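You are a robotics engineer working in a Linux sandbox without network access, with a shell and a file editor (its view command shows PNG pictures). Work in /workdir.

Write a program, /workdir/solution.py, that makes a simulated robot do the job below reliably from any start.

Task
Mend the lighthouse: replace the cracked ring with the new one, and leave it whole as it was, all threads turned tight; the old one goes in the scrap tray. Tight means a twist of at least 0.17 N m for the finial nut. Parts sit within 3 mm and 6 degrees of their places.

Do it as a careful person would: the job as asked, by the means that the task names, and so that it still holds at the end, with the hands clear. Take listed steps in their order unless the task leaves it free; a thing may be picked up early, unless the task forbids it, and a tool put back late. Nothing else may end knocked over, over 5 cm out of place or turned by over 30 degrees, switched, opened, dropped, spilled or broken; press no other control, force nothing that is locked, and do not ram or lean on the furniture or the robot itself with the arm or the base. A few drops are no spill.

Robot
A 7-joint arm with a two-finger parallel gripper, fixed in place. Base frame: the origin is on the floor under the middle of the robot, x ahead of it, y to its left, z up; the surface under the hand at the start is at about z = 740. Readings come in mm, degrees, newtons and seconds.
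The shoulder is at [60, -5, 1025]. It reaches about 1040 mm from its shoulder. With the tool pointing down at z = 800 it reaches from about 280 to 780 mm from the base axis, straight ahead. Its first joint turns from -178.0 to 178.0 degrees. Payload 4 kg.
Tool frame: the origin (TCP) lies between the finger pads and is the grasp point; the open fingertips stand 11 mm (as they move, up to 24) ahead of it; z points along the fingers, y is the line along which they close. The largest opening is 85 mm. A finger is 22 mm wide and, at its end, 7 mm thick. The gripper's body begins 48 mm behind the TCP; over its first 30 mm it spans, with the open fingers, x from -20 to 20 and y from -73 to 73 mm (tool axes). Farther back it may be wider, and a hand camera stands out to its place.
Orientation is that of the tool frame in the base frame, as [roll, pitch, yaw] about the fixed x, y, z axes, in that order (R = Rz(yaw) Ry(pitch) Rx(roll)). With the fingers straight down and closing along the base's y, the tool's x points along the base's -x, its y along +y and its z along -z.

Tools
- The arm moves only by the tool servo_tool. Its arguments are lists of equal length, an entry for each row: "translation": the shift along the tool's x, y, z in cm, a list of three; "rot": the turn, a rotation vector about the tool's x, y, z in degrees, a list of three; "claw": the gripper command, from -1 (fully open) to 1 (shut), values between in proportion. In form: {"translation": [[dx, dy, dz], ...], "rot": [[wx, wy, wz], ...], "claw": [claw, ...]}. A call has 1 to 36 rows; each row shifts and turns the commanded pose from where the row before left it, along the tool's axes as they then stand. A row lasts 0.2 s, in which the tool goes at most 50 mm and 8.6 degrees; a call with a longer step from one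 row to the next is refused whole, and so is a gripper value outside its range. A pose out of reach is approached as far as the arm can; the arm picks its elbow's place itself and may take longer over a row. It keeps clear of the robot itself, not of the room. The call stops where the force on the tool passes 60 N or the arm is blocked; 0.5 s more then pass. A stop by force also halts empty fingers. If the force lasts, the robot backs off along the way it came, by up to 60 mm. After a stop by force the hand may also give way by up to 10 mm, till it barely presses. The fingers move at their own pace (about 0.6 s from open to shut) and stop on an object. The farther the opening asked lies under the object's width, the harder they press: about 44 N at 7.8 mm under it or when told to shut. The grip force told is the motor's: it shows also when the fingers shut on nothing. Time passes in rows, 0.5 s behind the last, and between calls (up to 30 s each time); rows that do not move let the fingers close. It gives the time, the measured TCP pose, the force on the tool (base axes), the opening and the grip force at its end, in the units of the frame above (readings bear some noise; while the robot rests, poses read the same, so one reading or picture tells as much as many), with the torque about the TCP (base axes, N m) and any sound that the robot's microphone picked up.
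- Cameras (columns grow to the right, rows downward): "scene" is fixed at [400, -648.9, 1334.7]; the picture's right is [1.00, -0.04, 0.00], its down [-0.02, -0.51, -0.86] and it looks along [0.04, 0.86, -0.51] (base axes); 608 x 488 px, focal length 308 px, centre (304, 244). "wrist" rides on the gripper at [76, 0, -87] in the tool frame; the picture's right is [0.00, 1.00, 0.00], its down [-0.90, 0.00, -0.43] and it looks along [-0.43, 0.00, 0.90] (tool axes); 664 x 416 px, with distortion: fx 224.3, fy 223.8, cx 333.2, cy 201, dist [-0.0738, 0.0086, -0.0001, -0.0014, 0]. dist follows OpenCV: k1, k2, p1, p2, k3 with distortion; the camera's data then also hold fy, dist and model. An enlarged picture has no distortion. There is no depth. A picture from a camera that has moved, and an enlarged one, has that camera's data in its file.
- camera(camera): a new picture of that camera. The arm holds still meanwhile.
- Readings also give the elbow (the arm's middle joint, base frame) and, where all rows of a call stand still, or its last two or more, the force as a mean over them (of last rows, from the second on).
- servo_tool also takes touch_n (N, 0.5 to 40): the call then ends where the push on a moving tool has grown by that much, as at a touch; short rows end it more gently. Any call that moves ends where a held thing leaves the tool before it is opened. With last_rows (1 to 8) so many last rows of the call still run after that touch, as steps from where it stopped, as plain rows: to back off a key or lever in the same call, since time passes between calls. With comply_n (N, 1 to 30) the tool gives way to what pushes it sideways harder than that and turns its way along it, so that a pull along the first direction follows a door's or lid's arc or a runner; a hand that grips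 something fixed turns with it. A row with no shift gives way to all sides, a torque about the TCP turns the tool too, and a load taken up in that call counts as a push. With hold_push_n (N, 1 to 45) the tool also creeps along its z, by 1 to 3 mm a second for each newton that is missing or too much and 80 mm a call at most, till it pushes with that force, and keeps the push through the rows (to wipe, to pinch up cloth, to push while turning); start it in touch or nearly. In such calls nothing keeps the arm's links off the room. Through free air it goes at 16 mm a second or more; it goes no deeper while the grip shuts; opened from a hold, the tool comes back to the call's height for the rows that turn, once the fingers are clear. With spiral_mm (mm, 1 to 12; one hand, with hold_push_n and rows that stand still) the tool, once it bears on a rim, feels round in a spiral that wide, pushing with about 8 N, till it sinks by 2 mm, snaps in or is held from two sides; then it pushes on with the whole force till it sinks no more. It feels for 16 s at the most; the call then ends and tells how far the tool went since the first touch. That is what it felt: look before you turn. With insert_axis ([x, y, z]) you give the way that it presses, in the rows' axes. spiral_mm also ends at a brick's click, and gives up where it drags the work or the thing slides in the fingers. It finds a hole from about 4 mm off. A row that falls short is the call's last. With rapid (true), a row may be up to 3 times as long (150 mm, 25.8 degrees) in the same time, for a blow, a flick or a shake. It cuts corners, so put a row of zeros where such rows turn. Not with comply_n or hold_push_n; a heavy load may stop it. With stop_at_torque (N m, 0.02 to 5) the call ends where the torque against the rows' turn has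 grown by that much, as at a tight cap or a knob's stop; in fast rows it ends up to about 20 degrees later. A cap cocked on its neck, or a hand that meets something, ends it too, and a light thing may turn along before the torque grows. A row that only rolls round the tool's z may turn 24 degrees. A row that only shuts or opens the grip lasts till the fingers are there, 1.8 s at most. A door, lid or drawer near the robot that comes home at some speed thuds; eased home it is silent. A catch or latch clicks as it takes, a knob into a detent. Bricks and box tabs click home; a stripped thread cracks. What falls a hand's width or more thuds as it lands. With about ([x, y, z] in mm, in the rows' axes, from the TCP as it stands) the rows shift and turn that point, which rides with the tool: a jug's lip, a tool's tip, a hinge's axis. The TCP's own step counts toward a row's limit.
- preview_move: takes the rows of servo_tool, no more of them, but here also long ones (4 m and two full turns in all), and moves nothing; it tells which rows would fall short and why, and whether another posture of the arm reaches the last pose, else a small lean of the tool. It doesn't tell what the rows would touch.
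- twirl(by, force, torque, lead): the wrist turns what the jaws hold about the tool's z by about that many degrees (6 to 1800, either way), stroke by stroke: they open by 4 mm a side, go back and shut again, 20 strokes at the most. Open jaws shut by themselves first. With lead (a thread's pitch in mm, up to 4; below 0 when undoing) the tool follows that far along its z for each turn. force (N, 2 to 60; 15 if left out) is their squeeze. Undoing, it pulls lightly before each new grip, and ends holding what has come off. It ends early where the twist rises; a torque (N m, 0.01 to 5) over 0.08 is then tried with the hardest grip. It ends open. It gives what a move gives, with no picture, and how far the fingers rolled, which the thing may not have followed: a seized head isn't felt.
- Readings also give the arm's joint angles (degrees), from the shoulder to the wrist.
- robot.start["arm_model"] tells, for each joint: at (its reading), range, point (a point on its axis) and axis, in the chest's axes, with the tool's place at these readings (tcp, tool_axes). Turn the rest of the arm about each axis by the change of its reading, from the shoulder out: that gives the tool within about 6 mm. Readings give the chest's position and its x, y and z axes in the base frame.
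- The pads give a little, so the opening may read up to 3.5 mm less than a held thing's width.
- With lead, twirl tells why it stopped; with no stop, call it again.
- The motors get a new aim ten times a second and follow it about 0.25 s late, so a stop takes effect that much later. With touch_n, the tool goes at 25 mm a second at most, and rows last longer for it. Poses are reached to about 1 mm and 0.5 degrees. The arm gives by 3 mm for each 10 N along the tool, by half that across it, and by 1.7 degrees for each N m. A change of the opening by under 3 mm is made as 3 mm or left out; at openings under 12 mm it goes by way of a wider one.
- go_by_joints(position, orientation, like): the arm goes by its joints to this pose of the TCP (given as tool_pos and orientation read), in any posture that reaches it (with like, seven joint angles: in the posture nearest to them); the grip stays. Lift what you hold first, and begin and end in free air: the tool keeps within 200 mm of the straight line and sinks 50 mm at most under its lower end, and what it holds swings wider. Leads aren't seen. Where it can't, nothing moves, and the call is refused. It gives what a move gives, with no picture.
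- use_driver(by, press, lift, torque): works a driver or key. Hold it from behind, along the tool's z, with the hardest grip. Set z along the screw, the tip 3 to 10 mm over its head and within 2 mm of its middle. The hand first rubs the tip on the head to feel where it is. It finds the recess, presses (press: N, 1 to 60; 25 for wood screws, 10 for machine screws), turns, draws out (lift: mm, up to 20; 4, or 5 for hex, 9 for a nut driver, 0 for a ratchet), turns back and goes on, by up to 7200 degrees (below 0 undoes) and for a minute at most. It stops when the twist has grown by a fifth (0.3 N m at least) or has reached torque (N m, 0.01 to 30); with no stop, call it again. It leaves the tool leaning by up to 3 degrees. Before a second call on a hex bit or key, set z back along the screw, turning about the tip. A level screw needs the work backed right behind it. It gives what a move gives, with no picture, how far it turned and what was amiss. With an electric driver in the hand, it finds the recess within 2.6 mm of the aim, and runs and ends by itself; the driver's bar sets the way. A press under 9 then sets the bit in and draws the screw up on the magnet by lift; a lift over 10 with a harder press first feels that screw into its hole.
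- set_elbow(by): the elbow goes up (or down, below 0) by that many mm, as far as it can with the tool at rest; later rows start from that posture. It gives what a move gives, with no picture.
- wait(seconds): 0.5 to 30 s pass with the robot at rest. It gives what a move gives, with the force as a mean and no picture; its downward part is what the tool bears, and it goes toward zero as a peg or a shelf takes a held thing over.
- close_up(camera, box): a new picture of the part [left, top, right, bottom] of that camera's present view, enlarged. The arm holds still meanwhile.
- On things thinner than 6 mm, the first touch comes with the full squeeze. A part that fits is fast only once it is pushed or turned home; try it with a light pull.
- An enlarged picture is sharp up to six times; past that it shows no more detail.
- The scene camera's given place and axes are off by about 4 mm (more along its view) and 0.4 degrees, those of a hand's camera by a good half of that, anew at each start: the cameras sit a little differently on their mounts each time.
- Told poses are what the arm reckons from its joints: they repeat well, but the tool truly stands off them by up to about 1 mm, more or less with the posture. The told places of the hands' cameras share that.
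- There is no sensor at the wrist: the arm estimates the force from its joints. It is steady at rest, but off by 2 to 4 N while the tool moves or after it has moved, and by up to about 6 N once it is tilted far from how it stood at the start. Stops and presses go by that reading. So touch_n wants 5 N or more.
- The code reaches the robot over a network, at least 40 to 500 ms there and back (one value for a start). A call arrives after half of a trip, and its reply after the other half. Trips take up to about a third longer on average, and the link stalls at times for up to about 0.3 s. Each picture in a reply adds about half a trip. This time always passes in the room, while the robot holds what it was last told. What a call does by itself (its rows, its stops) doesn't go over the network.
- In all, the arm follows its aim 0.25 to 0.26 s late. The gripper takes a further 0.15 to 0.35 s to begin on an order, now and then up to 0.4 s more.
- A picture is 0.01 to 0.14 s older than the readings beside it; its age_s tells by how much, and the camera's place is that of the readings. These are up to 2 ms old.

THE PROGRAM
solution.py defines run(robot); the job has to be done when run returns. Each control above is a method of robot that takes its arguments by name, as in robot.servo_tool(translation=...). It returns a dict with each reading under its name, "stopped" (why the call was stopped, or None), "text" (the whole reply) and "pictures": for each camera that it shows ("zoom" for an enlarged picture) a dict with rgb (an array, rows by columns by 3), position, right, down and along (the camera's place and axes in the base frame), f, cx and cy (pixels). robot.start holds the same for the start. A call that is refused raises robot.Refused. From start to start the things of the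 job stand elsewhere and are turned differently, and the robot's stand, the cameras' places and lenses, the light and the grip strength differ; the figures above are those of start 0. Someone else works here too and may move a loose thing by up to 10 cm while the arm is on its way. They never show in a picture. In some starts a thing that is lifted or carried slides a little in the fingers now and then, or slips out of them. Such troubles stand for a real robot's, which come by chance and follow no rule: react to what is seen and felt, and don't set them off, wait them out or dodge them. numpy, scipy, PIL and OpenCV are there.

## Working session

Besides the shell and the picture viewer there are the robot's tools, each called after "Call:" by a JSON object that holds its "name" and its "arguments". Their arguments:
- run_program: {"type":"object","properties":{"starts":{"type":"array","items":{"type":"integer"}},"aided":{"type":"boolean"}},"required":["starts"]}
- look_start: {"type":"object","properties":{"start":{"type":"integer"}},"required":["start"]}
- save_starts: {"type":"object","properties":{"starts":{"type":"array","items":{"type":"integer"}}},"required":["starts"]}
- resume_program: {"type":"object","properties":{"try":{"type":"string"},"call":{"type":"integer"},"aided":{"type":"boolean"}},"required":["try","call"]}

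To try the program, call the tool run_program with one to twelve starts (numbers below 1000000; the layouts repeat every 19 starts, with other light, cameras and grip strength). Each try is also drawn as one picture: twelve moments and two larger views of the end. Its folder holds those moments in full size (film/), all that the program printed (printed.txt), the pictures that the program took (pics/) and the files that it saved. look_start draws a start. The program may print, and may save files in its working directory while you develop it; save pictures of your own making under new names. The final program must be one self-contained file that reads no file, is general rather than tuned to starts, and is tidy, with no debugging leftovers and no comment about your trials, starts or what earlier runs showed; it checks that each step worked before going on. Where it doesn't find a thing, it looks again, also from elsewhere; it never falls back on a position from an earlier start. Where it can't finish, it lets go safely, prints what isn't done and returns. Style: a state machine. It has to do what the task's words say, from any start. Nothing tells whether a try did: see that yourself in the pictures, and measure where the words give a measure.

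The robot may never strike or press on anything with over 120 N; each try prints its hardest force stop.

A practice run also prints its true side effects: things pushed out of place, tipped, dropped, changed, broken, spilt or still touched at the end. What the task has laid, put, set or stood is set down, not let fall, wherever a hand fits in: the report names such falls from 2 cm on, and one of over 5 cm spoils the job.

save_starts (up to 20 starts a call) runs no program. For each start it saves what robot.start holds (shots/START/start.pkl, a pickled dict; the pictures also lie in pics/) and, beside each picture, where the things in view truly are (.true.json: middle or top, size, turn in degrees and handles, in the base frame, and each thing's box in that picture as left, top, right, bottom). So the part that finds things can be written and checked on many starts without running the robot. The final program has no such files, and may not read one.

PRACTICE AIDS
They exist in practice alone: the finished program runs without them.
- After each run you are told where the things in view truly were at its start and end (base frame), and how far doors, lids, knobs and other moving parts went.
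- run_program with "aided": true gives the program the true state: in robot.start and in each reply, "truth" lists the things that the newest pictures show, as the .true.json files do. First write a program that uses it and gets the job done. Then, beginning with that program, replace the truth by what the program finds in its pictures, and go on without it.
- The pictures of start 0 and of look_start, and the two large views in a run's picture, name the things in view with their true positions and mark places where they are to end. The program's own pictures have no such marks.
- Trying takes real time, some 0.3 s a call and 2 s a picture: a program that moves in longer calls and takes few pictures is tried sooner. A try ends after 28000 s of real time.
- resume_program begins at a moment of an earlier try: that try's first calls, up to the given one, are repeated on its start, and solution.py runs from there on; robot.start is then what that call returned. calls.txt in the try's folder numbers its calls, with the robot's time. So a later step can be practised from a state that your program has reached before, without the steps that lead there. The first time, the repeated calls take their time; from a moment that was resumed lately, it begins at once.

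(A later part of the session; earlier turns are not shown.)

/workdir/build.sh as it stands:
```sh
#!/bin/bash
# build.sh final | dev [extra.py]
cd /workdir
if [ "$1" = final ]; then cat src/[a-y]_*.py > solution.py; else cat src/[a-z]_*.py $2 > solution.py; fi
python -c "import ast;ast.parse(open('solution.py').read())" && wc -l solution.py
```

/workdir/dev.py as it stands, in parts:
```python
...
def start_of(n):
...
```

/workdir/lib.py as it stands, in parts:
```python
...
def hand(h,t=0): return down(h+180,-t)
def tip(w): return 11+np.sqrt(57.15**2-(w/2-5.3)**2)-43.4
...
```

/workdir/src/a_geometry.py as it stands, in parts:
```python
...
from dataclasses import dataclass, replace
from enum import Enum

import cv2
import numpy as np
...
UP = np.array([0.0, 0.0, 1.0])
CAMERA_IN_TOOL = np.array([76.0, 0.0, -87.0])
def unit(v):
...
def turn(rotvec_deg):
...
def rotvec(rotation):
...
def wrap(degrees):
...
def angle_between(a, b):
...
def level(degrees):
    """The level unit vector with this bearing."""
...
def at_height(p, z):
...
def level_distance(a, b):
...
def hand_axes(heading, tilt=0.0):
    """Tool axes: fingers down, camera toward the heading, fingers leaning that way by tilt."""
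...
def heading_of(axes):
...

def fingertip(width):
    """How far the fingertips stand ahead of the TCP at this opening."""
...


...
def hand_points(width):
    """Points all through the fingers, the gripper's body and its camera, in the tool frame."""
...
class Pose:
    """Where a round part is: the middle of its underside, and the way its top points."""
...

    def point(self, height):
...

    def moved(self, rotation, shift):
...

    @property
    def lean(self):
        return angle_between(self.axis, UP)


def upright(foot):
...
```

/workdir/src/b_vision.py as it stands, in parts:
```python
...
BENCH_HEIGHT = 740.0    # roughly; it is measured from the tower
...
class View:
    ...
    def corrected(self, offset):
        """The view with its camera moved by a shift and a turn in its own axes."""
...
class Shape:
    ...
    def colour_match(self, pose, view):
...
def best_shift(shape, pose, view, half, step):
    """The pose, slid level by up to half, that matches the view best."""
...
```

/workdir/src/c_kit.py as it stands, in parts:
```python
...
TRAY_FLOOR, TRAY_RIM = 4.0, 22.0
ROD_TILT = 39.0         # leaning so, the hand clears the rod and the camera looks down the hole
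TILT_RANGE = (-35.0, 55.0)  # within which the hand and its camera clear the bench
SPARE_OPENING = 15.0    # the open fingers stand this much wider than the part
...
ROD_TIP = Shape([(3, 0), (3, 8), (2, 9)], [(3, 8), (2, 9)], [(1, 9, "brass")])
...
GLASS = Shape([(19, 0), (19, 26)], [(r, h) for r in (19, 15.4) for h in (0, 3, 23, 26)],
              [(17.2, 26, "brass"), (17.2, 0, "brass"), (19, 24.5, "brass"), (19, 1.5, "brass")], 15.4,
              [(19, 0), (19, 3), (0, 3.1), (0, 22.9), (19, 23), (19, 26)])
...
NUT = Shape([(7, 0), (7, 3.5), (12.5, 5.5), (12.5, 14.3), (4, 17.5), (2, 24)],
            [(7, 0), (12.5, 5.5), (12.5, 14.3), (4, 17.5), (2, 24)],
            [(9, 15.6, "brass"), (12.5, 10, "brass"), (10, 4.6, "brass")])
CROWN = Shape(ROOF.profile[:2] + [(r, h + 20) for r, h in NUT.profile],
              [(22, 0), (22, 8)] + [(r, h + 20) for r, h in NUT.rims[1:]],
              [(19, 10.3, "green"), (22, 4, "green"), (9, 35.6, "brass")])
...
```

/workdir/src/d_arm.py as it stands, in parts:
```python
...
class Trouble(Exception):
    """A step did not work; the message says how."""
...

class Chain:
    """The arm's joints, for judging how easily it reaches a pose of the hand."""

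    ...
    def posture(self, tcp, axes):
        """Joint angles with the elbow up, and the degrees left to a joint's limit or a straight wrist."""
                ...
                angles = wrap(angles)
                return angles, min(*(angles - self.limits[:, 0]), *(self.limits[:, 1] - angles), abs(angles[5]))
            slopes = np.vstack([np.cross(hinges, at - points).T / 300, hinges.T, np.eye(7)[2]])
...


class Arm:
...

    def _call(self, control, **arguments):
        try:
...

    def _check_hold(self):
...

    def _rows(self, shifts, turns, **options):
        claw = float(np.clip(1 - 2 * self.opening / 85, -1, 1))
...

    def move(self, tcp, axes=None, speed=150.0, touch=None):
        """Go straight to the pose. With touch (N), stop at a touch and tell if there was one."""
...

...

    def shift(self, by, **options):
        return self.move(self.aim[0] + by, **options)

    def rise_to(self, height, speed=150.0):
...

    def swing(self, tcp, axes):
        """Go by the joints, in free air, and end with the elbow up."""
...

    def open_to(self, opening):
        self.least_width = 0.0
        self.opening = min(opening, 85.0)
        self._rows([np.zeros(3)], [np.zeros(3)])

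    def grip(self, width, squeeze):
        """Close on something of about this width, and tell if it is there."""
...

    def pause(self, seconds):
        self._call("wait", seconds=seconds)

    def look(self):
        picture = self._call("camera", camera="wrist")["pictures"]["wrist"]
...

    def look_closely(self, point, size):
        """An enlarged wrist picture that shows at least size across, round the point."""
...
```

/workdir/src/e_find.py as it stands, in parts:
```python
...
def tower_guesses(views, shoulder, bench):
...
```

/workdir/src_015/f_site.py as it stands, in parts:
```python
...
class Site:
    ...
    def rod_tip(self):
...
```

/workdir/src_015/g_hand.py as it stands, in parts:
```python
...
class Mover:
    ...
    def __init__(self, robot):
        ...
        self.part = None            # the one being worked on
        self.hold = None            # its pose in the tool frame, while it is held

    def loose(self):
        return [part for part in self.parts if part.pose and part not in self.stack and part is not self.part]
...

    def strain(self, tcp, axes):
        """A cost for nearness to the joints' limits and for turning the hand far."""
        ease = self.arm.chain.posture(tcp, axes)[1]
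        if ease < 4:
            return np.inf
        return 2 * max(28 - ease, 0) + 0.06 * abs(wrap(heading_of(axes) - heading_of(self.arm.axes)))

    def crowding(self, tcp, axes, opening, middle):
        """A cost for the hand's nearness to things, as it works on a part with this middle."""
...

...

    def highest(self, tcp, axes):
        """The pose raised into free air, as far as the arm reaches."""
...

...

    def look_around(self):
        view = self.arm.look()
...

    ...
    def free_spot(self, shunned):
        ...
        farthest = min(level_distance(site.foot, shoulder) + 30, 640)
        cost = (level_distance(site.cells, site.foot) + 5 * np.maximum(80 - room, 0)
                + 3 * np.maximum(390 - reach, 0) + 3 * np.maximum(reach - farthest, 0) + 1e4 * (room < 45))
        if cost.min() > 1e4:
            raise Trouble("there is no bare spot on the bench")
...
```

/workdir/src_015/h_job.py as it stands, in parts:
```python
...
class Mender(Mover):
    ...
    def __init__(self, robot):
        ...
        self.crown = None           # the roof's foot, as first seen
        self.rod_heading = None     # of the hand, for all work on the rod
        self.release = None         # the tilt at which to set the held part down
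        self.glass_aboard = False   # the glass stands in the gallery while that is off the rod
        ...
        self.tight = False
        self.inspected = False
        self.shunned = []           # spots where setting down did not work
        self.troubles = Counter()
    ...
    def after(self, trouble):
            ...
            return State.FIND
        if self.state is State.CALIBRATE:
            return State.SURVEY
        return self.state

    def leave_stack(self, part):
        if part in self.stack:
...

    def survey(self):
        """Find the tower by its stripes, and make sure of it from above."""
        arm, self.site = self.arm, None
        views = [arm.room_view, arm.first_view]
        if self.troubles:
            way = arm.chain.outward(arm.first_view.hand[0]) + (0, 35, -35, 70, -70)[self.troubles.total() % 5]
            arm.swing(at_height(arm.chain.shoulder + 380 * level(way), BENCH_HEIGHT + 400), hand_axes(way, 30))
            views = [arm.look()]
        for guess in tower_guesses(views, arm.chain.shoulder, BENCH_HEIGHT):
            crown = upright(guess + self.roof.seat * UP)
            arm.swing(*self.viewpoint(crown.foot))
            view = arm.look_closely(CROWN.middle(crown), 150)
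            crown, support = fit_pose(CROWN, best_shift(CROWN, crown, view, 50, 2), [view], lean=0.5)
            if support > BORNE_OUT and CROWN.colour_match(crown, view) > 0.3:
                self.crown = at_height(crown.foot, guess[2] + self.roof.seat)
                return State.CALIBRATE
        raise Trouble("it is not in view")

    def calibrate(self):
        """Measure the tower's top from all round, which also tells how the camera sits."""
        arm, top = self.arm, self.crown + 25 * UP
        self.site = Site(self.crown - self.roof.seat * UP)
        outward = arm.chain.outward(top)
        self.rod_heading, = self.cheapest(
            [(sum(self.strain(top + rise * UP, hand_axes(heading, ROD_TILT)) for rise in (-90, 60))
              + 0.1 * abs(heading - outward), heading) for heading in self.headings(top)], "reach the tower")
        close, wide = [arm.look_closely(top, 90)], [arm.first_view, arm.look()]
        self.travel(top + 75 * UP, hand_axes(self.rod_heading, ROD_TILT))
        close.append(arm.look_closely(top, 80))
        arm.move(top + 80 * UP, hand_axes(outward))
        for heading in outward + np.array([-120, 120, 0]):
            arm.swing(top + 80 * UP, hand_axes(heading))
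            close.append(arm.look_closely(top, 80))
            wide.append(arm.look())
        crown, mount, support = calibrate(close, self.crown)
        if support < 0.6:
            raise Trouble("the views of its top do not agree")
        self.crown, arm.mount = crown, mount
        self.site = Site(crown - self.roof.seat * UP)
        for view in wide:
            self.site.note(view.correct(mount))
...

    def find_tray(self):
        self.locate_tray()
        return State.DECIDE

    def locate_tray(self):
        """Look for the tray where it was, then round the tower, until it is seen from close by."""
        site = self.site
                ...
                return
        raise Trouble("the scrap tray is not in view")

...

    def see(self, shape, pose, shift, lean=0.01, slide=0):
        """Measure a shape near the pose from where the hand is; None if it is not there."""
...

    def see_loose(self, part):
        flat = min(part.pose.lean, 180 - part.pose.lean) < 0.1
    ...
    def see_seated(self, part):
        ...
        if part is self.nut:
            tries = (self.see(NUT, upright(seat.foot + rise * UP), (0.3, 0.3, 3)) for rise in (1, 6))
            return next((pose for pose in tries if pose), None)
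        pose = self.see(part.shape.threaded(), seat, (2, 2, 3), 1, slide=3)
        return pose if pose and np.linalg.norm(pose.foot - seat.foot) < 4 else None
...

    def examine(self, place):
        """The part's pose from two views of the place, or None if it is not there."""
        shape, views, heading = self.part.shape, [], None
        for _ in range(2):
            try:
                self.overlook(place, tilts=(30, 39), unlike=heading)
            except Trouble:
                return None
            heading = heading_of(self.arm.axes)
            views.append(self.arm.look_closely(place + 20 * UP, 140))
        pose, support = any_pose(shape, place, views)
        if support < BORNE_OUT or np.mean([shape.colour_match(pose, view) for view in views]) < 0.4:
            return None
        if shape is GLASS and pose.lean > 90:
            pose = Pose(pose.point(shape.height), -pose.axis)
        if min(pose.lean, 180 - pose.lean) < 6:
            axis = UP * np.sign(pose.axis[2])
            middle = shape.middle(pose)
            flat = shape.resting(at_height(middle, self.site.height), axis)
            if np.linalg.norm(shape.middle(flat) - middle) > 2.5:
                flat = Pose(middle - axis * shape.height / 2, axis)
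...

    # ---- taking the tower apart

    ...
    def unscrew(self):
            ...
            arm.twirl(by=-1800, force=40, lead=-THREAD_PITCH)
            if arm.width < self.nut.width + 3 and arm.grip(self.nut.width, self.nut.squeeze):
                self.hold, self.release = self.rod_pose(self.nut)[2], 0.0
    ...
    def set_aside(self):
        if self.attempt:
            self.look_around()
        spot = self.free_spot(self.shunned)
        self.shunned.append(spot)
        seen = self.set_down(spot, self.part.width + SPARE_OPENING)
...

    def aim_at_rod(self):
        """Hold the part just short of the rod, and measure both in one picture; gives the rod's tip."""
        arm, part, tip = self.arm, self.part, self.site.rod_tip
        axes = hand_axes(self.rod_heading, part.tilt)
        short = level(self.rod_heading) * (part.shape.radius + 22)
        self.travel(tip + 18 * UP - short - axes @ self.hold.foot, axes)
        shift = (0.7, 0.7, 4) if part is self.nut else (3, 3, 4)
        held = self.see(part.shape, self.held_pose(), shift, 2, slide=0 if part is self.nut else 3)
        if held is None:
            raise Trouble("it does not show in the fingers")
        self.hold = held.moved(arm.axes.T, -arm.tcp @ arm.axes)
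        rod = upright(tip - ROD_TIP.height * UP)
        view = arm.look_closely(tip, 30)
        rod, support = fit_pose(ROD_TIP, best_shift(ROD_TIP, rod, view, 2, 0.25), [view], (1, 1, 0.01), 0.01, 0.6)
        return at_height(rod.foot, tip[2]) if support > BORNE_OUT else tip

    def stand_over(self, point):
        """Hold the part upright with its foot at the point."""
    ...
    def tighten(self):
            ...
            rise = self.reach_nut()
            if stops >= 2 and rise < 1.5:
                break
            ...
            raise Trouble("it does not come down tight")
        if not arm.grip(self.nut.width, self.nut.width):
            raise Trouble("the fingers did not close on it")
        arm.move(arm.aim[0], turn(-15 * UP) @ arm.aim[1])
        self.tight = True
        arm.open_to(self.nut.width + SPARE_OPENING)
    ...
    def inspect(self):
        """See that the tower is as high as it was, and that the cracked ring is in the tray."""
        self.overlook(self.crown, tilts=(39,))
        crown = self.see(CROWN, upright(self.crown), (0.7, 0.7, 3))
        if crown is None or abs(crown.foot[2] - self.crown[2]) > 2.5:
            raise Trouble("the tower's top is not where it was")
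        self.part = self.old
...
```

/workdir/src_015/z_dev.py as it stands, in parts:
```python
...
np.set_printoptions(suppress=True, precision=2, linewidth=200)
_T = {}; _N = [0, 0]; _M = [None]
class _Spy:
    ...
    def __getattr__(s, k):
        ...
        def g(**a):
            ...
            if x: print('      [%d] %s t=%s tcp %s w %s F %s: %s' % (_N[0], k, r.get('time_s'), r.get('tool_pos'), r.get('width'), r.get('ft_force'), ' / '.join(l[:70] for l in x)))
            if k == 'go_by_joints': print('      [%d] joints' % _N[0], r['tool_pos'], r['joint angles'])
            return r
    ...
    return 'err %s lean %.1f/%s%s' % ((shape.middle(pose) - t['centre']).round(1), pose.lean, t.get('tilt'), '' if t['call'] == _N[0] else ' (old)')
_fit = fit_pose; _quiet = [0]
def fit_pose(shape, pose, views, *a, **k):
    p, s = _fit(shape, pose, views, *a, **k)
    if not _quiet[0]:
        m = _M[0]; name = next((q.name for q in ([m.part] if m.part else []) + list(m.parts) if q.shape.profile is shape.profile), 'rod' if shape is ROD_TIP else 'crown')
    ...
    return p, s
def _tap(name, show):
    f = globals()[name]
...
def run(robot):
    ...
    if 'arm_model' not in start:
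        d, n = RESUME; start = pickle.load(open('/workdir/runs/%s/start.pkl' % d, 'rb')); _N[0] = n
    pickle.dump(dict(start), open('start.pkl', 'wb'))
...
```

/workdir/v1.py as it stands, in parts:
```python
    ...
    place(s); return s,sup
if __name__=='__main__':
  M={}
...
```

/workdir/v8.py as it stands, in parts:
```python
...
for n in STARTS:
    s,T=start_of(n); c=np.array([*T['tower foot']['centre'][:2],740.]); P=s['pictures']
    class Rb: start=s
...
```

```bash
cd /workdir && cat > edit.py <<'EOF'
def sub(f,a,b,n=1):
    s=open('/workdir/src/'+f).read(); assert s.count(a)>=1,(f,a)
    if n==1: assert s.count(a)==1,(f,a,s.count(a))
    open('/workdir/src/'+f,'w').write(s.replace(a,b))
def between(f,a,b,new):
    s=open('/workdir/src/'+f).read(); assert s.count(a)==1,(f,a,s.count(a)); i=s.index(a); j=s.index(b,i+1) if b else len(s)
    open('/workdir/src/'+f,'w').write(s[:i]+new+s[j:])
EOF
python - <<'EOF'
import sys; sys.path.insert(0,'/workdir')
from edit import *
sub('a_geometry.py','''def fingertip(width):''','''def glide(start, end, count, laps=0):
    """Count even steps from one (place, axes) to another, with laps more turns about the vertical."""
    yaw = wrap(heading_of(end[1]) - heading_of(start[1])) + 360 * laps
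    rest = rotvec((turn(yaw * UP) @ start[1]).T @ end[1])
    return [(start[0] + t * (end[0] - start[0]), turn(t * yaw * UP) @ start[1] @ turn(t * rest))
            for t in np.linspace(0, 1, count + 1)]


def fingertip(width):''')
sub('d_arm.py','''class Chain:''','''class FellShort(Trouble):
    """The arm did not bring the hand to its pose."""


class Chain:''')
sub('d_arm.py','''                return angles, min(*(angles - self.limits[:, 0]), *(self.limits[:, 1] - angles), abs(angles[5]))''',
'''                return angles, min(*(angles - self.limits[:, 0]), *(self.limits[:, 1] - angles), angles[5])''')
sub('d_arm.py','''    def _call(self, control''','''    @property
    def joints(self):
        return np.array(self.reading["joint angles"], float)

    def _call(self, control''')
between('d_arm.py','    def move(self','    def shift(self','''    def move(self, tcp, axes=None, speed=150.0, touch=None, laps=0):
        """Go straight to the pose. With touch (N), stop at a touch and tell if there was one."""
        start, facing = self.aim
        end = tcp, facing if axes is None else axes
        swing = 36 * np.linalg.norm(rotvec(facing.T @ glide(self.aim, end, 36, laps)[1][1]))
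        count = int(max(np.linalg.norm(tcp - start) / (0.2 * speed), swing / min(7, speed / 10))) + 1
        poses = glide(self.aim, end, count, laps)
        rows = [((b - a) @ before, rotvec(before.T @ after)) for (a, before), (b, after) in zip(poses, poses[1:])]
        for first in range(0, count, 36):
            stopped = self._rows(rows[first:first + 36], **({"touch_n": touch} if touch else {}))
            if stopped and touch and "as much as was asked" in stopped:
                way = unit(tcp - start)
                self.aim = start + way * ((self.tcp - start) @ way), end[1]
                self._check_hold()
                return True
            self._arrive(poses[min(first + 36, count)], stopped)
        return False

    def _arrive(self, pose, stopped):
        self._check_hold()
        short = np.linalg.norm(self.tcp - pose[0]) > 6 or np.linalg.norm(rotvec(pose[1].T @ self.axes)) > 4
        self.aim = (self.tcp, self.axes) if stopped or short else pose
        if stopped and "force" in stopped:
            raise Trouble(stopped)
        if stopped or short:
            raise FellShort(stopped or "the hand fell short of its pose")

''')
between('d_arm.py','    def _rows(self','    def move(self','''    def _rows(self, rows, **options):
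        claw = float(np.clip(1 - 2 * self.opening / 85, -1, 1))
        shifts, turns = np.array(rows).transpose(1, 0, 2)
        return self._call("servo_tool", translation=(shifts / 10).tolist(), rot=turns.tolist(),
                          claw=[claw] * len(rows), **options)["stopped"]

''')
between('d_arm.py','    def swing(self','    def open_to','''    def laps_to(self, tcp, axes):
        """The whole turns to add to the hand's yaw, so that its last joint stays within its range."""
        change = self.chain.posture(tcp, axes)[0] - self.joints
        yaw = wrap(heading_of(axes) - heading_of(self.axes))
        return round((change[6] + self.chain.outward(tcp) - self.chain.outward(self.tcp) - yaw) / 360)

    def raise_elbow(self):
        if abs(self.joints[2]) > 20:
            self._arrive(self.aim, None if self._call("set_elbow", by=300) else None)

    def swing(self, tcp, axes):
        """Go by the joints, in free air, and end with the elbow up."""
        reply = self._call("go_by_joints", position=tcp.tolist(), like=self.chain.posture(tcp, axes)[0].tolist(),
                           orientation=Rotation.from_matrix(axes).as_euler("xyz", degrees=True).tolist())
        self._arrive((tcp, axes), reply["stopped"])

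''')
sub('d_arm.py','''            self._arrive(self.aim, None if self._call("set_elbow", by=300) else None)''','''            self._call("set_elbow", by=300)
            self._check_hold()
            self.aim = self.tcp, self.axes''')
sub('d_arm.py','''        self.opening = min(opening, 85.0)
        self._rows([np.zeros(3)], [np.zeros(3)])''','''        self.opening = min(opening, 85.0)
        self._rows(np.zeros((1, 2, 3)))''')
between('d_arm.py','    def pause(self','    def look(self','')

# ---- hand
between('g_hand.py','    def strain(self','    def crowding','''    def strain(self, tcp, axes):
        """A cost for nearness to the joints' limits and for rolling the hand far."""
        angles, ease = self.arm.chain.posture(tcp, axes)
        if ease < 4:
            return np.inf
        return 2 * max(28 - ease, 0) + 0.15 * abs(angles[6] - self.arm.joints[6])

''')
between('g_hand.py','    def highest(self','    def look_around','''    def free_air(self, tcp, axes):
        """A place well over all things, drawn toward the robot as far as its reach needs."""
        high, inward = at_height(tcp, self.site.height + 345), -level(self.arm.chain.outward(tcp))
        places = (high + pull * inward for pull in range(0, 300, 20))
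        return next((place for place in places if self.arm.chain.posture(place, axes)[1] > 8), high)

    def clear_height(self, poses, posts):
        """The height from which the hand, and what it holds, pass over the posts at all these poses."""
        points, height = hand_points(self.arm.width), -np.inf
        if self.hold:
            points = np.vstack([points, self.part.shape.points(self.hold)])
        for tcp, axes in poses:
            at = at_height(tcp, 0) + points @ axes.T
            over = np.linalg.norm(at[:, None, :2] - posts[:, :2], axis=-1) < posts[:, 2] + 20
            tops = np.where(over, posts[:, 3], self.site.height + 20).max(1)
            height = max(height, (tops + 16 - at[:, 2]).max())
        return height

    def travel(self, tcp, axes):
        """Rise as far as the way needs, cross over and come straight down to the pose."""
        arm, laps = self.arm, self.arm.laps_to(tcp, axes)
        height = self.clear_height(glide(arm.aim, (tcp, axes), 30, laps), self.posts())
        above = at_height(tcp, max(height, tcp[2]))
        try:
            arm.rise_to(height)
            if min(arm.chain.posture(*pose)[0][5] for pose in glide(arm.aim, (above, axes), 8, laps)) < 5:
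                raise FellShort("the wrist would have to flip")
            arm.move(above, axes, speed=120, laps=laps)
        except FellShort:
            everywhere = np.array([[0, 0, np.inf, self.site.rod_tip[2] + 15]])
            arm.rise_to(self.clear_height([arm.aim], everywhere))
            arm.move(self.free_air(*arm.aim))
            arm.swing(self.free_air(tcp, axes), axes)
            arm.move(at_height(tcp, max(tcp[2], self.clear_height([(tcp, axes)], everywhere))), axes)
        arm.raise_elbow()
        arm.move(tcp, axes)

    def viewpoint(self, point, slant=0.0, unlike=None):
        """A pose high over the bench that has the point in view beyond the fingers, at about this slant."""
        options = []
        for heading, tilt, side in product(self.headings(point, 25), (0, 12, 25, 39), (-0.55, 0, 0.55)):
            axes = hand_axes(heading, tilt)
            sight = axes @ unit(np.array([-0.2, side, 1]))
            eye = point + sight * (BENCH_HEIGHT + 430 - point[2]) / sight[2]
            tcp = eye - axes @ CAMERA_IN_TOOL
            cost = self.strain(tcp, axes) + abs(angle_between(sight, -UP) - slant)
            if level_distance(point, self.site.foot) > 35:
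                line = point + np.linspace(0.05, 0.5, 10)[:, None] * (eye - point)
                cost += 2 * max(25 - clearance(line, self.posts()[1:2])[0], 0)
            if unlike is not None:
                cost += 2 * max(58 - angle_between(sight, point - unlike.eye), 0)
            options.append((cost, tcp, axes))
        return self.cheapest(options, "look there")

    def overlook(self, point, **options):
        self.travel(*self.viewpoint(point, **options))

    def two_views(self, point, size):
        """Enlarged pictures of the point from two sides."""
        views = [None]
        for _ in range(2):
            self.overlook(point, slant=32, unlike=views[-1])
            views.append(self.arm.look_closely(point, size))
        return views[1:]

''')
sub('a_geometry.py','from enum import Enum\n','from enum import Enum\nfrom itertools import product\n')
sub('g_hand.py','''        self.hold = None            # its pose in the tool frame, while it is held
''','''        self.hold = None            # its pose in the tool frame, while it is held
        self.rod_heading = None     # of the hand, for all work on the rod
''')
sub('g_hand.py','''        cost = (level_distance(site.cells, site.foot) + 5 * np.maximum(80 - room, 0)
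                + 3 * np.maximum(390 - reach, 0) + 3 * np.maximum(reach - farthest, 0) + 1e4 * (room < 45))
''','''        under_wrist = np.min([level_distance(site.cells, site.foot + ahead * level(self.rod_heading))
                              for ahead in range(0, 240, 30)], 0)
        cost = (level_distance(site.cells, site.foot) + 5 * np.maximum(80 - room, 0) + 1e4 * (room < 45)
                + 3 * np.maximum(120 - under_wrist, 0)
                + 3 * np.maximum(370 - reach, 0) + 3 * np.maximum(reach - farthest, 0))
''')

# ---- job
sub('h_job.py','''        self.rod_heading = None     # of the hand, for all work on the rod
''','')
sub('h_job.py','''        self.inspected = False
''','')
sub('h_job.py','''        if self.state is State.CALIBRATE:
            return State.SURVEY
''','''        if self.state is State.CALIBRATE:
            return State.SURVEY
        if self.state in (State.THREAD, State.START_NUT) and self.attempt % 2 == 0:
            return State.SET_ASIDE
''')
between('h_job.py','    def survey(self','    def find_tray','''    def survey(self):
        """Find the tower by its stripes, and make sure of it from above."""
        arm = self.arm
        arm.mount, views = np.zeros(6), [arm.room_view, arm.first_view]
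        if self.troubles:
            way = arm.chain.outward(arm.first_view.hand[0]) + (0, 35, -35, 70, -70)[self.troubles.total() % 5]
            arm.swing(at_height(arm.chain.shoulder + 380 * level(way), BENCH_HEIGHT + 400), hand_axes(way, 30))
            views = [arm.look()]
        for guess in tower_guesses(views, arm.chain.shoulder, BENCH_HEIGHT):
            self.site, crown = Site(guess), upright(guess + self.roof.seat * UP)
            self.overlook(crown.foot)
            view = arm.look_closely(CROWN.middle(crown), 150)
            crown, support = fit_pose(CROWN, best_shift(CROWN, crown, view, 50, 2), [view], lean=0.5)
            if support > BORNE_OUT and CROWN.colour_match(crown, view) > 0.3:
                self.crown = at_height(crown.foot, guess[2] + self.roof.seat)
                return State.CALIBRATE
        raise Trouble("it is not in view")

    def calibrate(self):
        """Measure the tower's top from all round, which also tells how the camera sits."""
        arm, top = self.arm, self.crown + 25 * UP
        self.site = Site(self.crown - self.roof.seat * UP)
        outward = arm.chain.outward(top)
        self.rod_heading, = self.cheapest(
            [(sum(self.strain(top + rise * UP, hand_axes(heading, ROD_TILT)) for rise in (-90, 60))
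              + 0.4 * abs(heading - outward), heading) for heading in self.headings(top)], "reach the tower")
        side = np.sign(self.rod_heading - outward) or 1
        close, wide = [arm.look_closely(top, 90)], [arm.first_view, arm.look()]
        for heading, tilt in (*((outward + side * way, 0) for way in (120, 0, -120)), (self.rod_heading, ROD_TILT)):
            self.travel(top + 80 * UP, hand_axes(heading, tilt))
            close.append(arm.look_closely(top, 80))
            wide.append(arm.look())
        crown, mount, support = calibrate(close, self.crown)
        if support < 0.6:
            raise Trouble("the views of its top do not agree")
        self.crown, arm.mount = crown, mount
        self.site = Site(crown - self.roof.seat * UP)
        for view in wide:
            self.site.note(view.corrected(mount))
        return State.FIND_TRAY

''')
between('h_job.py','    def see(self','    def see_loose','''    def see(self, shape, pose, shift, lean=0.01, slide=0, rises=(0,)):
        """Measure a shape near the pose, or over it by one of the rises; None if it is not there."""
        view = self.arm.look_closely(shape.middle(pose), 2 * shape.radius + 2 * slide + 28)
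        starts = (best_shift(shape, Pose(pose.foot + rise * UP, pose.axis), view, slide, 1.5) for rise in rises)
        pose, support = max((fit_pose(shape, start, [view], shift, lean) for start in starts), key=lambda fit: fit[1])
        return pose if support > BORNE_OUT and shape.colour_match(pose, view) > 0.3 else None

    def see_hold(self):
        """Measure how the part sits in the fingers, and tell if it shows there."""
        arm, part = self.arm, self.part
        sideways = 0.7 if part is self.nut else 3
        held = self.see(part.shape, self.held_pose(), (sideways, sideways, 3), 2, int(sideways), (0, -4, -8))
        if held:
            self.hold = held.moved(arm.axes.T, -arm.tcp @ arm.axes)
        return held is not None

''')
sub('h_job.py','''            tries = (self.see(NUT, upright(seat.foot + rise * UP), (0.3, 0.3, 3)) for rise in (1, 6))
            return next((pose for pose in tries if pose), None)
''','''            return self.see(NUT, seat, (0.6, 0.6, 2), rises=(-2, 0, 2, 4, 6, 8))
''')
between('h_job.py','    def examine(self','    # ---- taking','''    def examine(self, place):
        """The part's pose from two views of the place, or None if it is not there."""
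        site, shape = self.site, self.part.shape
        try:
            views = self.two_views(place + 15 * UP, 140)
        except Trouble:
            return None
        pose, support = any_pose(shape, place, views)
        if support < 0.6 or min(shape.colour_match(pose, view) for view in views) < 0.35:
            return None
        middle, axis = shape.middle(pose), pose.axis
        if shape is GLASS and axis[2] < 0:
            axis = -axis
        if abs(axis[2]) > np.cos(np.radians(6)):
            axis = UP * np.sign(axis[2])
        floor = site.height + TRAY_FLOOR * site.tray_holds(middle)
        resting = shape.resting(at_height(middle, floor), axis)
        return resting if shape.middle(resting)[2] > middle[2] - 4 else Pose(middle - axis * shape.height / 2, axis)

''')
sub('h_job.py','''        if self.attempt:
            self.look_around()
        spot''','''        if self.attempt:
            self.look_around()
            self.see_hold()
        spot''')
between('h_job.py','    def aim_at_rod(self','    def stand_over','''    def aim_at_rod(self):
        """Hold the part just short of the rod, and measure both from there; gives the rod's tip."""
        arm, part, site = self.arm, self.part, self.site
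        axes = hand_axes(self.rod_heading, part.tilt)
        short = level(self.rod_heading) * (part.shape.radius + 22)
        self.travel(site.rod_tip + 18 * UP - short - axes @ self.hold.foot, axes)
        if not self.see_hold():
            raise Trouble("it does not show in the fingers")
        rod, view = upright(site.rod_tip - ROD_TIP.height * UP), arm.look_closely(site.rod_tip, 30)
        rod, support = fit_pose(ROD_TIP, best_shift(ROD_TIP, rod, view, 3, 0.25), [view], (1, 1, 0.01), 0.01, 0.6)
        if support > BORNE_OUT:
            site.foot = at_height(rod.foot, site.height)
        return site.rod_tip

''')
sub('h_job.py','''            if stops >= 2 and rise < 1.5:''','''            if stops >= 2 and rise < 3:''')
sub('h_job.py','''        if not arm.grip(self.nut.width, self.nut.width):
            raise Trouble("the fingers did not close on it")
        arm.move(arm.aim[0], turn(-15 * UP) @ arm.aim[1])
''','''        if not arm.grip(self.nut.width, 2 * self.nut.squeeze):
            raise Trouble("the fingers did not close on it")
        arm.move(arm.aim[0], turn(-15 * UP) @ arm.aim[1], speed=15)
''')
sub('h_job.py','''        self.overlook(self.crown, tilts=(39,))
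        crown = self.see(CROWN, upright(self.crown), (0.7, 0.7, 3))
        if crown is None or abs(crown.foot[2] - self.crown[2]) > 2.5:
''','''        crown = self.site.seat(self.roof)
        seen, support = fit_pose(CROWN, crown, self.two_views(CROWN.middle(crown), 80), lean=1)
        if support < BORNE_OUT or abs(seen.foot[2] - crown.foot[2]) > 3:
''')
sub('z_dev.py',"""            if k == 'go_by_joints': print('      [%d] joints' % _N[0], r['tool_pos'], r['joint angles'])""",
"""            if k in ('go_by_joints', 'set_elbow'): print('      [%d] %s' % (_N[0], k), r['tool_pos'], _Q[0], '->', r['joint angles'], r['elbow'])
            if 'joint angles' in r: _Q[0] = r['joint angles']""")
sub('z_dev.py',"_T = {}; _N = [0, 0]; _M = [None]","_T = {}; _N = [0, 0]; _M = [None]; _Q = [None]")
sub('z_dev.py',"""def _tap(name, show):""","""_see = Mender.see
def see(m, shape, pose, *a, **k):
    _quiet[0] = 1; _L.clear(); r = _see(m, shape, pose, *a, **k); _quiet[0] = 0
    p, s, v = max(_L, key=lambda e: e[1]); name = next((q.name for q in ([m.part] if m.part else []) + list(m.parts) if q.shape.profile is shape.profile), 'crown')
    print('   [%d] see %s %s sup %.2f col %.2f foot %s moved %s %s' % (_N[0], name, 'ok' if r else 'NO', s, shape.colour_match(p, v), p.foot, p.foot - pose.foot, _err(shape, p, name)))
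    return r
Mender.see = see
def _tap(name, show):""")
sub('z_dev.py',"_fit = fit_pose; _quiet = [0]","_fit = fit_pose; _quiet = [0]; _L = []")
sub('z_dev.py',"    p, s = _fit(shape, pose, views, *a, **k)\n","    p, s = _fit(shape, pose, views, *a, **k); _L.append((p, s, views[0]))\n")
EOF
./build.sh dev; sed -n '/def after/,/def leave_stack/p' src/h_job.py; grep -n "set_elbow" -r e*.py lib.py | head -3
```

```text
1772 solution.py
    def after(self, trouble):
        """The state to go on with when a step has not worked."""
        print(f"{self.state.name.lower()}, {self.part.name if self.part else 'tower'}: {trouble}")
        self.troubles[self.state, self.part] += 1
        if isinstance(trouble, Slipped):
            self.part.pose = upright(at_height(self.arm.tcp, self.site.height))
            self.hold = None
            self.leave_stack(self.part)
            if self.part is self.gallery and self.glass_aboard:
                self.glass_aboard, self.glass.pose = False, self.part.pose
        if self.attempt >= TRIES:
            return State.GIVE_UP
        if isinstance(trouble, Slipped) or (self.state is State.PICK_UP and not self.hold):
            return State.FIND
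        if self.state is State.CALIBRATE:
            return State.SURVEY
        if self.state in (State.THREAD, State.START_NUT) and self.attempt % 2 == 0:
            return State.SET_ASIDE
        return self.state

    def leave_stack(self, part):
```

```bash
cd /workdir && python - <<'EOF'
import sys; sys.path.insert(0,'/workdir')
from edit import *
sub('h_job.py','arm.grip(self.nut.width, 2 * self.nut.squeeze)','arm.grip(self.nut.width, self.nut.squeeze)')
EOF
cat > fake.py <<'EOF'
from dev import *
class Fake:
    class Refused(Exception): pass
    def __init__(s,n):
        s.start,s.T=start_of(n); s.chain=Chain(s.start); s.p=np.array(s.start['tool_pos']); s.R=Rotation.from_euler('xyz',s.start['orientation'],degrees=True).as_matrix(); s.w=85; s.q=np.array(s.start['joint angles']); s.worst=99; s.swings=0; s.rows=0; s.notes=[]
    def reply(s):
        return dict(tool_pos=s.p.tolist(),orientation=Rotation.from_matrix(s.R).as_euler('xyz',degrees=True).tolist(),width=s.w,grip_force=30,stopped=None,**{'joint angles':s.q.tolist()},pictures=s.start['pictures'])
    def servo_tool(s,translation,rot,claw,**k):
        assert len(rot)<=36
        for t,r in zip(translation,rot):
            assert np.linalg.norm(t)<=5 and np.linalg.norm(r)<=8.6,(t,r)
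            s.p=s.p+s.R@np.array(t)*10; s.R=s.R@turn(r); q,e=s.chain.posture(s.p,s.R); s.rows+=1
            if abs(q[6]-s.q[6])>100: s.notes.append('wrap')
            s.q=q; s.worst=min(s.worst,e)
        return s.reply()
    def set_elbow(s,by): return s.reply()
    def go_by_joints(s,position,orientation,like):
        s.p=np.array(position); s.R=Rotation.from_euler('xyz',orientation,degrees=True).as_matrix(); s.q=np.array(like); s.swings+=1; return s.reply()
def hd(m): return '%d/%d'%(wrap(heading_of(m.arm.axes)-m.rod_heading),np.degrees(np.arcsin(m.arm.axes[2,0])))
if __name__=='__main__':
  for n in map(int,sys.argv[1:]):
    t0=time.time(); f=Fake(n); m=Mender(f); foot=at_height(f.T['tower foot']['centre'],740); m.site=Site(foot); m.site.bare[:]=m.site.cells[...,0]>250; out=[]
    top=foot+195*UP; m.overlook(top); outward=m.arm.chain.outward(top)
    m.rod_heading,=m.cheapest([(sum(m.strain(top+rise*UP,hand_axes(h,ROD_TILT)) for rise in(-90,60))+0.4*abs(h-outward),h) for h in m.headings(top)],'x')
    side=np.sign(m.rod_heading-outward)
    for heading,tilt in(*((outward+side*way,0) for way in(120,0,-120)),(m.rod_heading,ROD_TILT)): m.travel(top+80*UP,hand_axes(heading,tilt))
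    tr=f.T.get('scrap tray'); ring=f.T.get('ring')
    if not tr or not ring: print(n,'no truth'); continue
    m.site.tray=at_height(tr['top'],740); m.overlook(m.site.tray); out.append('tray '+hd(m)); m.new.pose=upright(at_height(ring['centre'],740))
    vs=None
    for _ in range(2):
        m.overlook(m.new.pose.foot,slant=32,unlike=vs); e=m.arm.tcp+m.arm.axes@CAMERA_IN_TOOL; out.append('view '+hd(m)+(' %d'%angle_between(e-m.new.pose.foot,vs.eye-m.new.pose.foot) if vs else '')); vs=type('V',(),dict(eye=e))
    for part in(m.nut,m.roof,m.gallery,m.parts[2],m.old):
        m.part=part; tcp,axes,hold=m.rod_pose(part); m.hold=None; m.travel(tcp+45*UP,axes); m.arm.move(tcp); m.hold=hold; m.arm.move(at_height(tcp,985)); m.leave_stack(part)
        spot=m.free_spot([]) if part is not m.old else m.site.tray
        tcp,axes=m.plan_release(spot,part.tilt,part.width+15); m.travel(tcp+50*UP,axes); m.arm.move(tcp); part.pose=upright(spot); m.hold=None; out.append('%s %s'%((spot-foot)[:2].astype(int).tolist(),hd(m)))
    m.part=m.new; tcp,axes,hold,rel=m.plan_grip(m.new); m.travel(tcp,axes); out.append('ring '+hd(m))
    print(n,foot[:2],'rel %d'%(m.rod_heading-outward),' '.join(out),'| ease %d swings %d rows %d'%(f.worst,f.swings,f.rows),f.notes,'%.0fs'%(time.time()-t0),flush=True)
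EOF
(python fake.py 0 1 2 3 4 5 6 7 8 9 > /tmp/f1.txt 2>&1 &  python fake.py 10 11 12 13 14 15 16 17 18 > /tmp/f2.txt 2>&1; wait); cat /tmp/f1.txt /tmp/f2.txt
```

```text
0 [650. 266.] rel 30 tray 11/12 view 4/0 view -70/0 57 [-155, 0] 7/0 [0, -155] 26/39 [-125, -95] 56/39 [-205, 80] 67/39 [-74, 175] 26/39 ring 44/38 | ease 15 swings 0 rows 350 [] 5s
Traceback (most recent call last):
  File "/workdir/fake.py", line 29, in <module>
    m.site.tray=at_height(tr['top'],740); m.overlook(m.site.tray); out.append('tray '+hd(m)); m.new.pose=upright(at_height(ring['centre'],740))
                          ~~^^^^^^^
KeyError: 'top'
10 [600. 116.] rel -40 tray -14/12 view -13/24 view -38/0 59 [-155, 0] 4/0 [0, -155] 103/39 [-110, -110] 118/39 [-195, 90] -41/38 [-66, 185] -19/38 ring -68/38 | ease 3 swings 0 rows 388 [] 5s
11 [550. 166.] rel 40 tray 25/11 view -38/24 view -13/0 59 [-155, 0] 7/0 [-55, -145] 34/39 [-85, 130] -102/38 [-125, -80] 54/39 [55, 210] 65/39 ring 16/38 | ease 1 swings 0 rows 360 [] 5s
12 [550. 216.] rel 40 tray -2/11 view -16/0 view -41/25 59 [-155, 0] 9/0 [0, -155] 33/39 [-85, 130] -103/38 [-110, -110] 51/39 [66, 192] 52/39 ring 13/38 | ease 6 swings 0 rows 359 [] 5s
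13 [650. 216.] rel 30 tray 8/12 view -48/25 view 1/0 54 [-155, 0] 6/0 [-55, -145] 37/39 [-125, 95] -96/38 [-150, -95] 55/39 [8, 179] -86/38 ring -98/38 | ease 11 swings 0 rows 358 [] 5s
14 [550. 216.] rel 40 tray 32/12 view -32/0 view 17/0 60 [-155, 0] 9/0 [0, -155] 33/39 [-125, -80] 36/39 [-125, 80] -114/38 [-78, 209] 62/39 ring 42/38 | ease 6 swings 0 rows 367 [] 4s
15 [550. 166.] rel 40 tray 29/11 view -29/25 view -4/0 59 [-155, 0] 7/0 [0, -155] 32/39 [-110, -110] 49/39 [-110, 110] -112/38 [16, 231] 69/39 ring 25/38 | ease 5 swings 0 rows 360 [] 5s
16 [550. 216.] rel 40 tray -1/11 view -66/0 view -16/0 60 [-155, 0] 9/0 [55, -145] 23/39 [-85, -130] 48/39 [-85, 130] -103/38 [58, 195] 53/39 ring 23/38 | ease 6 swings 0 rows 361 [] 5s
17 [600. 116.] rel 40 tray 25/12 view -60/25 view -35/0 59 [-155, 0] 4/0 [40, -150] 24/39 [-140, 95] -114/38 [-125, -85] 42/39 [-5, 166] -94/38 ring -140/38 | ease 5 swings 0 rows 363 [] 4s
18 [550. 266.] rel 40 tray -4/11 view -13/0 view -88/0 57 [-155, 0] 10/0 [-85, -130] 40/39 [-110, 110] -103/38 [70, -140] 24/39 [47, 171] 50/39 ring 26/38 | ease 7 swings 0 rows 349 [] 5s
```

```bash
cd /workdir && python - <<'EOF'
import sys; sys.path.insert(0,'/workdir')
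from edit import *
between('h_job.py','        outward = arm.chain.outward(top)\n','        crown, mount, support','''        outward, side = arm.chain.outward(top), np.copysign(1, arm.joints[6])
        close, wide = [arm.look_closely(top, 90)], [arm.first_view, arm.look()]
        for way, tilt in (120, 0), (ROD_YAW, ROD_TILT), (0, 0), (-120, 0):
            self.travel(top + 80 * UP, hand_axes(outward + side * way, tilt))
            close.append(arm.look_closely(top, 80))
            wide.append(arm.look())
''')
sub('h_job.py','''    def find_tray(self):
        self.locate_tray()
''','''    def find_tray(self):
        """Find the tray; the hand will work from the tower's other side, where the bench is free."""
        self.locate_tray()
        outward = self.arm.chain.outward(self.site.foot)
        self.rod_heading = outward + np.copysign(ROD_YAW, (self.site.tray - self.site.foot) @ level(outward + 90))
''')
sub('c_kit.py','TILT_RANGE =','ROD_YAW = 65.0          # turned so from straight outward, the leaning hand keeps its wrist bent\nTILT_RANGE =')
sub('g_hand.py','3 * np.maximum(120 - under_wrist, 0)','3 * np.maximum(135 - under_wrist, 0)')
s=open('fake.py').read()
i=s.index('    m.rod_heading,='); j=s.index('    tr=f.T')
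s=s[:i]+'''    side=np.copysign(1,m.arm.joints[6])
    for way,tilt in (120,0),(ROD_YAW,ROD_TILT),(0,0),(-120,0): m.travel(top+80*UP,hand_axes(outward+side*way,tilt))
'''+s[j:]
s=s.replace("at_height(tr['top'],740);","at_height(tr.get('top') or tr['centre'],740); m.rod_heading=outward+np.copysign(ROD_YAW,(m.site.tray-foot)@level(outward+90));")
open('fake.py','w').write(s)
EOF
(python fake.py 0 1 2 3 4 5 6 7 8 9 > /tmp/f1.txt 2>&1 &  python fake.py 10 11 12 13 14 15 16 17 18 > /tmp/f2.txt 2>&1; wait); cat /tmp/f1.txt /tmp/f2.txt
```

```text
0 [650. 266.] rel 65 tray -73/12 view -130/0 view -55/0 57 [-155, 0] 2/0 [0, -155] -8/39 [-125, -95] 21/39 [-205, 80] 32/39 [-74, 175] -8/39 ring 9/38 | ease 9 swings 0 rows 339 [] 5s
1 [550. 216.] rel 65 tray -100/11 view -174/0 view -124/11 56 [-155, 0] 4/0 [0, -155] 8/39 [-110, -110] 27/39 [-135, 95] -137/38 [6, 179] 39/39 ring -19/38 | ease 6 swings 0 rows 363 [] 4s
2 [550. 266.] rel 65 tray -76/12 view -136/0 view -61/0 57 [-155, 0] 5/0 [-110, -110] 28/39 [80, -135] 0/39 [-140, 95] 12/39 [13, 191] 28/39 ring 3/38 | ease 22 swings 0 rows 328 [] 5s
3 [550. 116.] rel 65 tray -92/11 view -163/0 view -113/11 56 [-145, 55] 8/0 [-55, -145] 7/39 [-130, 150] 28/39 [-135, -75] 28/39 [3, 233] 47/39 ring -8/38 | ease 16 swings 0 rows 345 [] 4s
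4 [550. 316.] rel 65 tray -74/11 view -136/0 view -61/0 57 [-155, 0] 5/0 [-85, -130] 17/39 [85, -130] -9/39 [-150, 95] 12/39 [-32, 207] 30/39 ring -6/38 | ease 21 swings 0 rows 337 [] 5s
5 [600. 216.] rel 65 tray -55/11 view -61/24 view -61/24 56 [-155, 0] 2/0 [0, -155] 0/39 [-110, -110] 16/39 [-130, 95] 10/39 [84, 167] 14/39 ring -26/38 | ease -4 swings 0 rows 330 [] 5s
6 [600. 166.] rel 65 tray -118/11 view -112/24 view -137/0 59 [-155, 0] 1/0 [40, -150] 0/39 [-115, -105] 15/39 [-230, 60] 54/39 [-111, 173] 56/39 ring 2/38 | ease 9 swings 0 rows 324 [] 4s
7 [600. 216.] rel 65 tray -74/12 view -142/0 view -67/0 57 [-155, 0] 2/0 [0, -155] 0/39 [-110, -110] 16/39 [-130, 95] 10/39 [17, 199] 30/39 ring -2/38 | ease 13 swings 0 rows 336 [] 4s
8 [ 266. -550.] rel 65 tray -25/11 view -35/0 view -60/24 59 [85, 130] 19/0 [180, 130] 16/39 [60, 225] 63/39 [170, 235] 54/39 [183, -7] 29/39 ring -15/38 | ease 22 swings 0 rows 357 [] 5s
9 [550. 166.] rel 65 tray 0/11 view 4/0 view -45/0 60 [0, -155] -22/0 [-145, 55] -150/38 [-120, 160] 67/39 [-90, -185] 13/39 [66, 196] 39/39 ring 29/38 | ease 4 swings 0 rows 363 [] 4s
10 [600. 116.] rel 65 tray 30/11 view -68/24 view -43/0 59 [-155, 0] 0/0 [0, -155] -1/39 [-110, -110] 13/39 [-195, 90] 53/39 [-66, 185] 65/39 ring -13/38 | ease 10 swings 0 rows 336 [] 4s
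11 [550. 166.] rel 65 tray -99/11 view -113/24 view -138/0 59 [-155, 0] 2/0 [-55, -145] 9/39 [-125, 95] -138/38 [-125, -80] 29/39 [55, 210] 40/39 ring -8/38 | ease 1 swings 0 rows 352 [] 4s
12 [550. 216.] rel 65 tray -77/11 view -141/0 view -116/24 59 [-155, 0] 4/0 [0, -155] 8/39 [-110, -110] 26/39 [-135, 95] 22/39 [66, 192] 27/39 ring -11/38 | ease 7 swings 0 rows 343 [] 5s
13 [650. 216.] rel 65 tray -76/12 view -83/24 view -133/0 54 [-155, 0] 1/0 [-55, -145] 2/39 [-130, 95] -10/39 [-150, -95] 20/39 [8, 179] -121/38 ring -133/38 | ease 16 swings 0 rows 339 [] 5s
14 [550. 216.] rel 65 tray -92/11 view -107/0 view -157/0 60 [-155, 0] 4/0 [0, -155] 8/39 [-125, -80] 11/39 [-185, 90] 46/39 [-78, 209] 37/39 ring 17/38 | ease 16 swings 0 rows 330 [] 4s
15 [550. 166.] rel 65 tray -95/11 view -104/24 view -129/0 59 [-155, 0] 2/0 [0, -155] 7/39 [-110, -110] 24/39 [-125, 95] -138/38 [16, 231] 44/39 ring 0/38 | ease 5 swings 0 rows 346 [] 5s
16 [550. 216.] rel 65 tray -76/12 view -91/0 view -141/0 60 [-155, 0] 4/0 [55, -145] -1/39 [-85, -130] 23/39 [-135, 95] 22/39 [58, 195] 28/39 ring -1/38 | ease 18 swings 0 rows 326 [] 4s
17 [600. 116.] rel 65 tray -99/11 view -85/24 view -110/0 59 [-155, 0] 0/0 [40, -150] 0/39 [-140, 95] 30/39 [-125, -85] 17/39 [-5, 166] 50/39 ring 4/38 | ease 13 swings 0 rows 322 [] 4s
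18 [550. 266.] rel 65 tray -79/11 view -138/0 view -63/0 57 [-155, 0] 5/0 [-85, -130] 15/39 [70, -140] 0/39 [-140, 95] 12/39 [47, 171] 25/39 ring 1/38 | ease 21 swings 0 rows 328 [] 4s
```

```bash
cd /workdir && ./build.sh dev
```

```text
1772 solution.py
```

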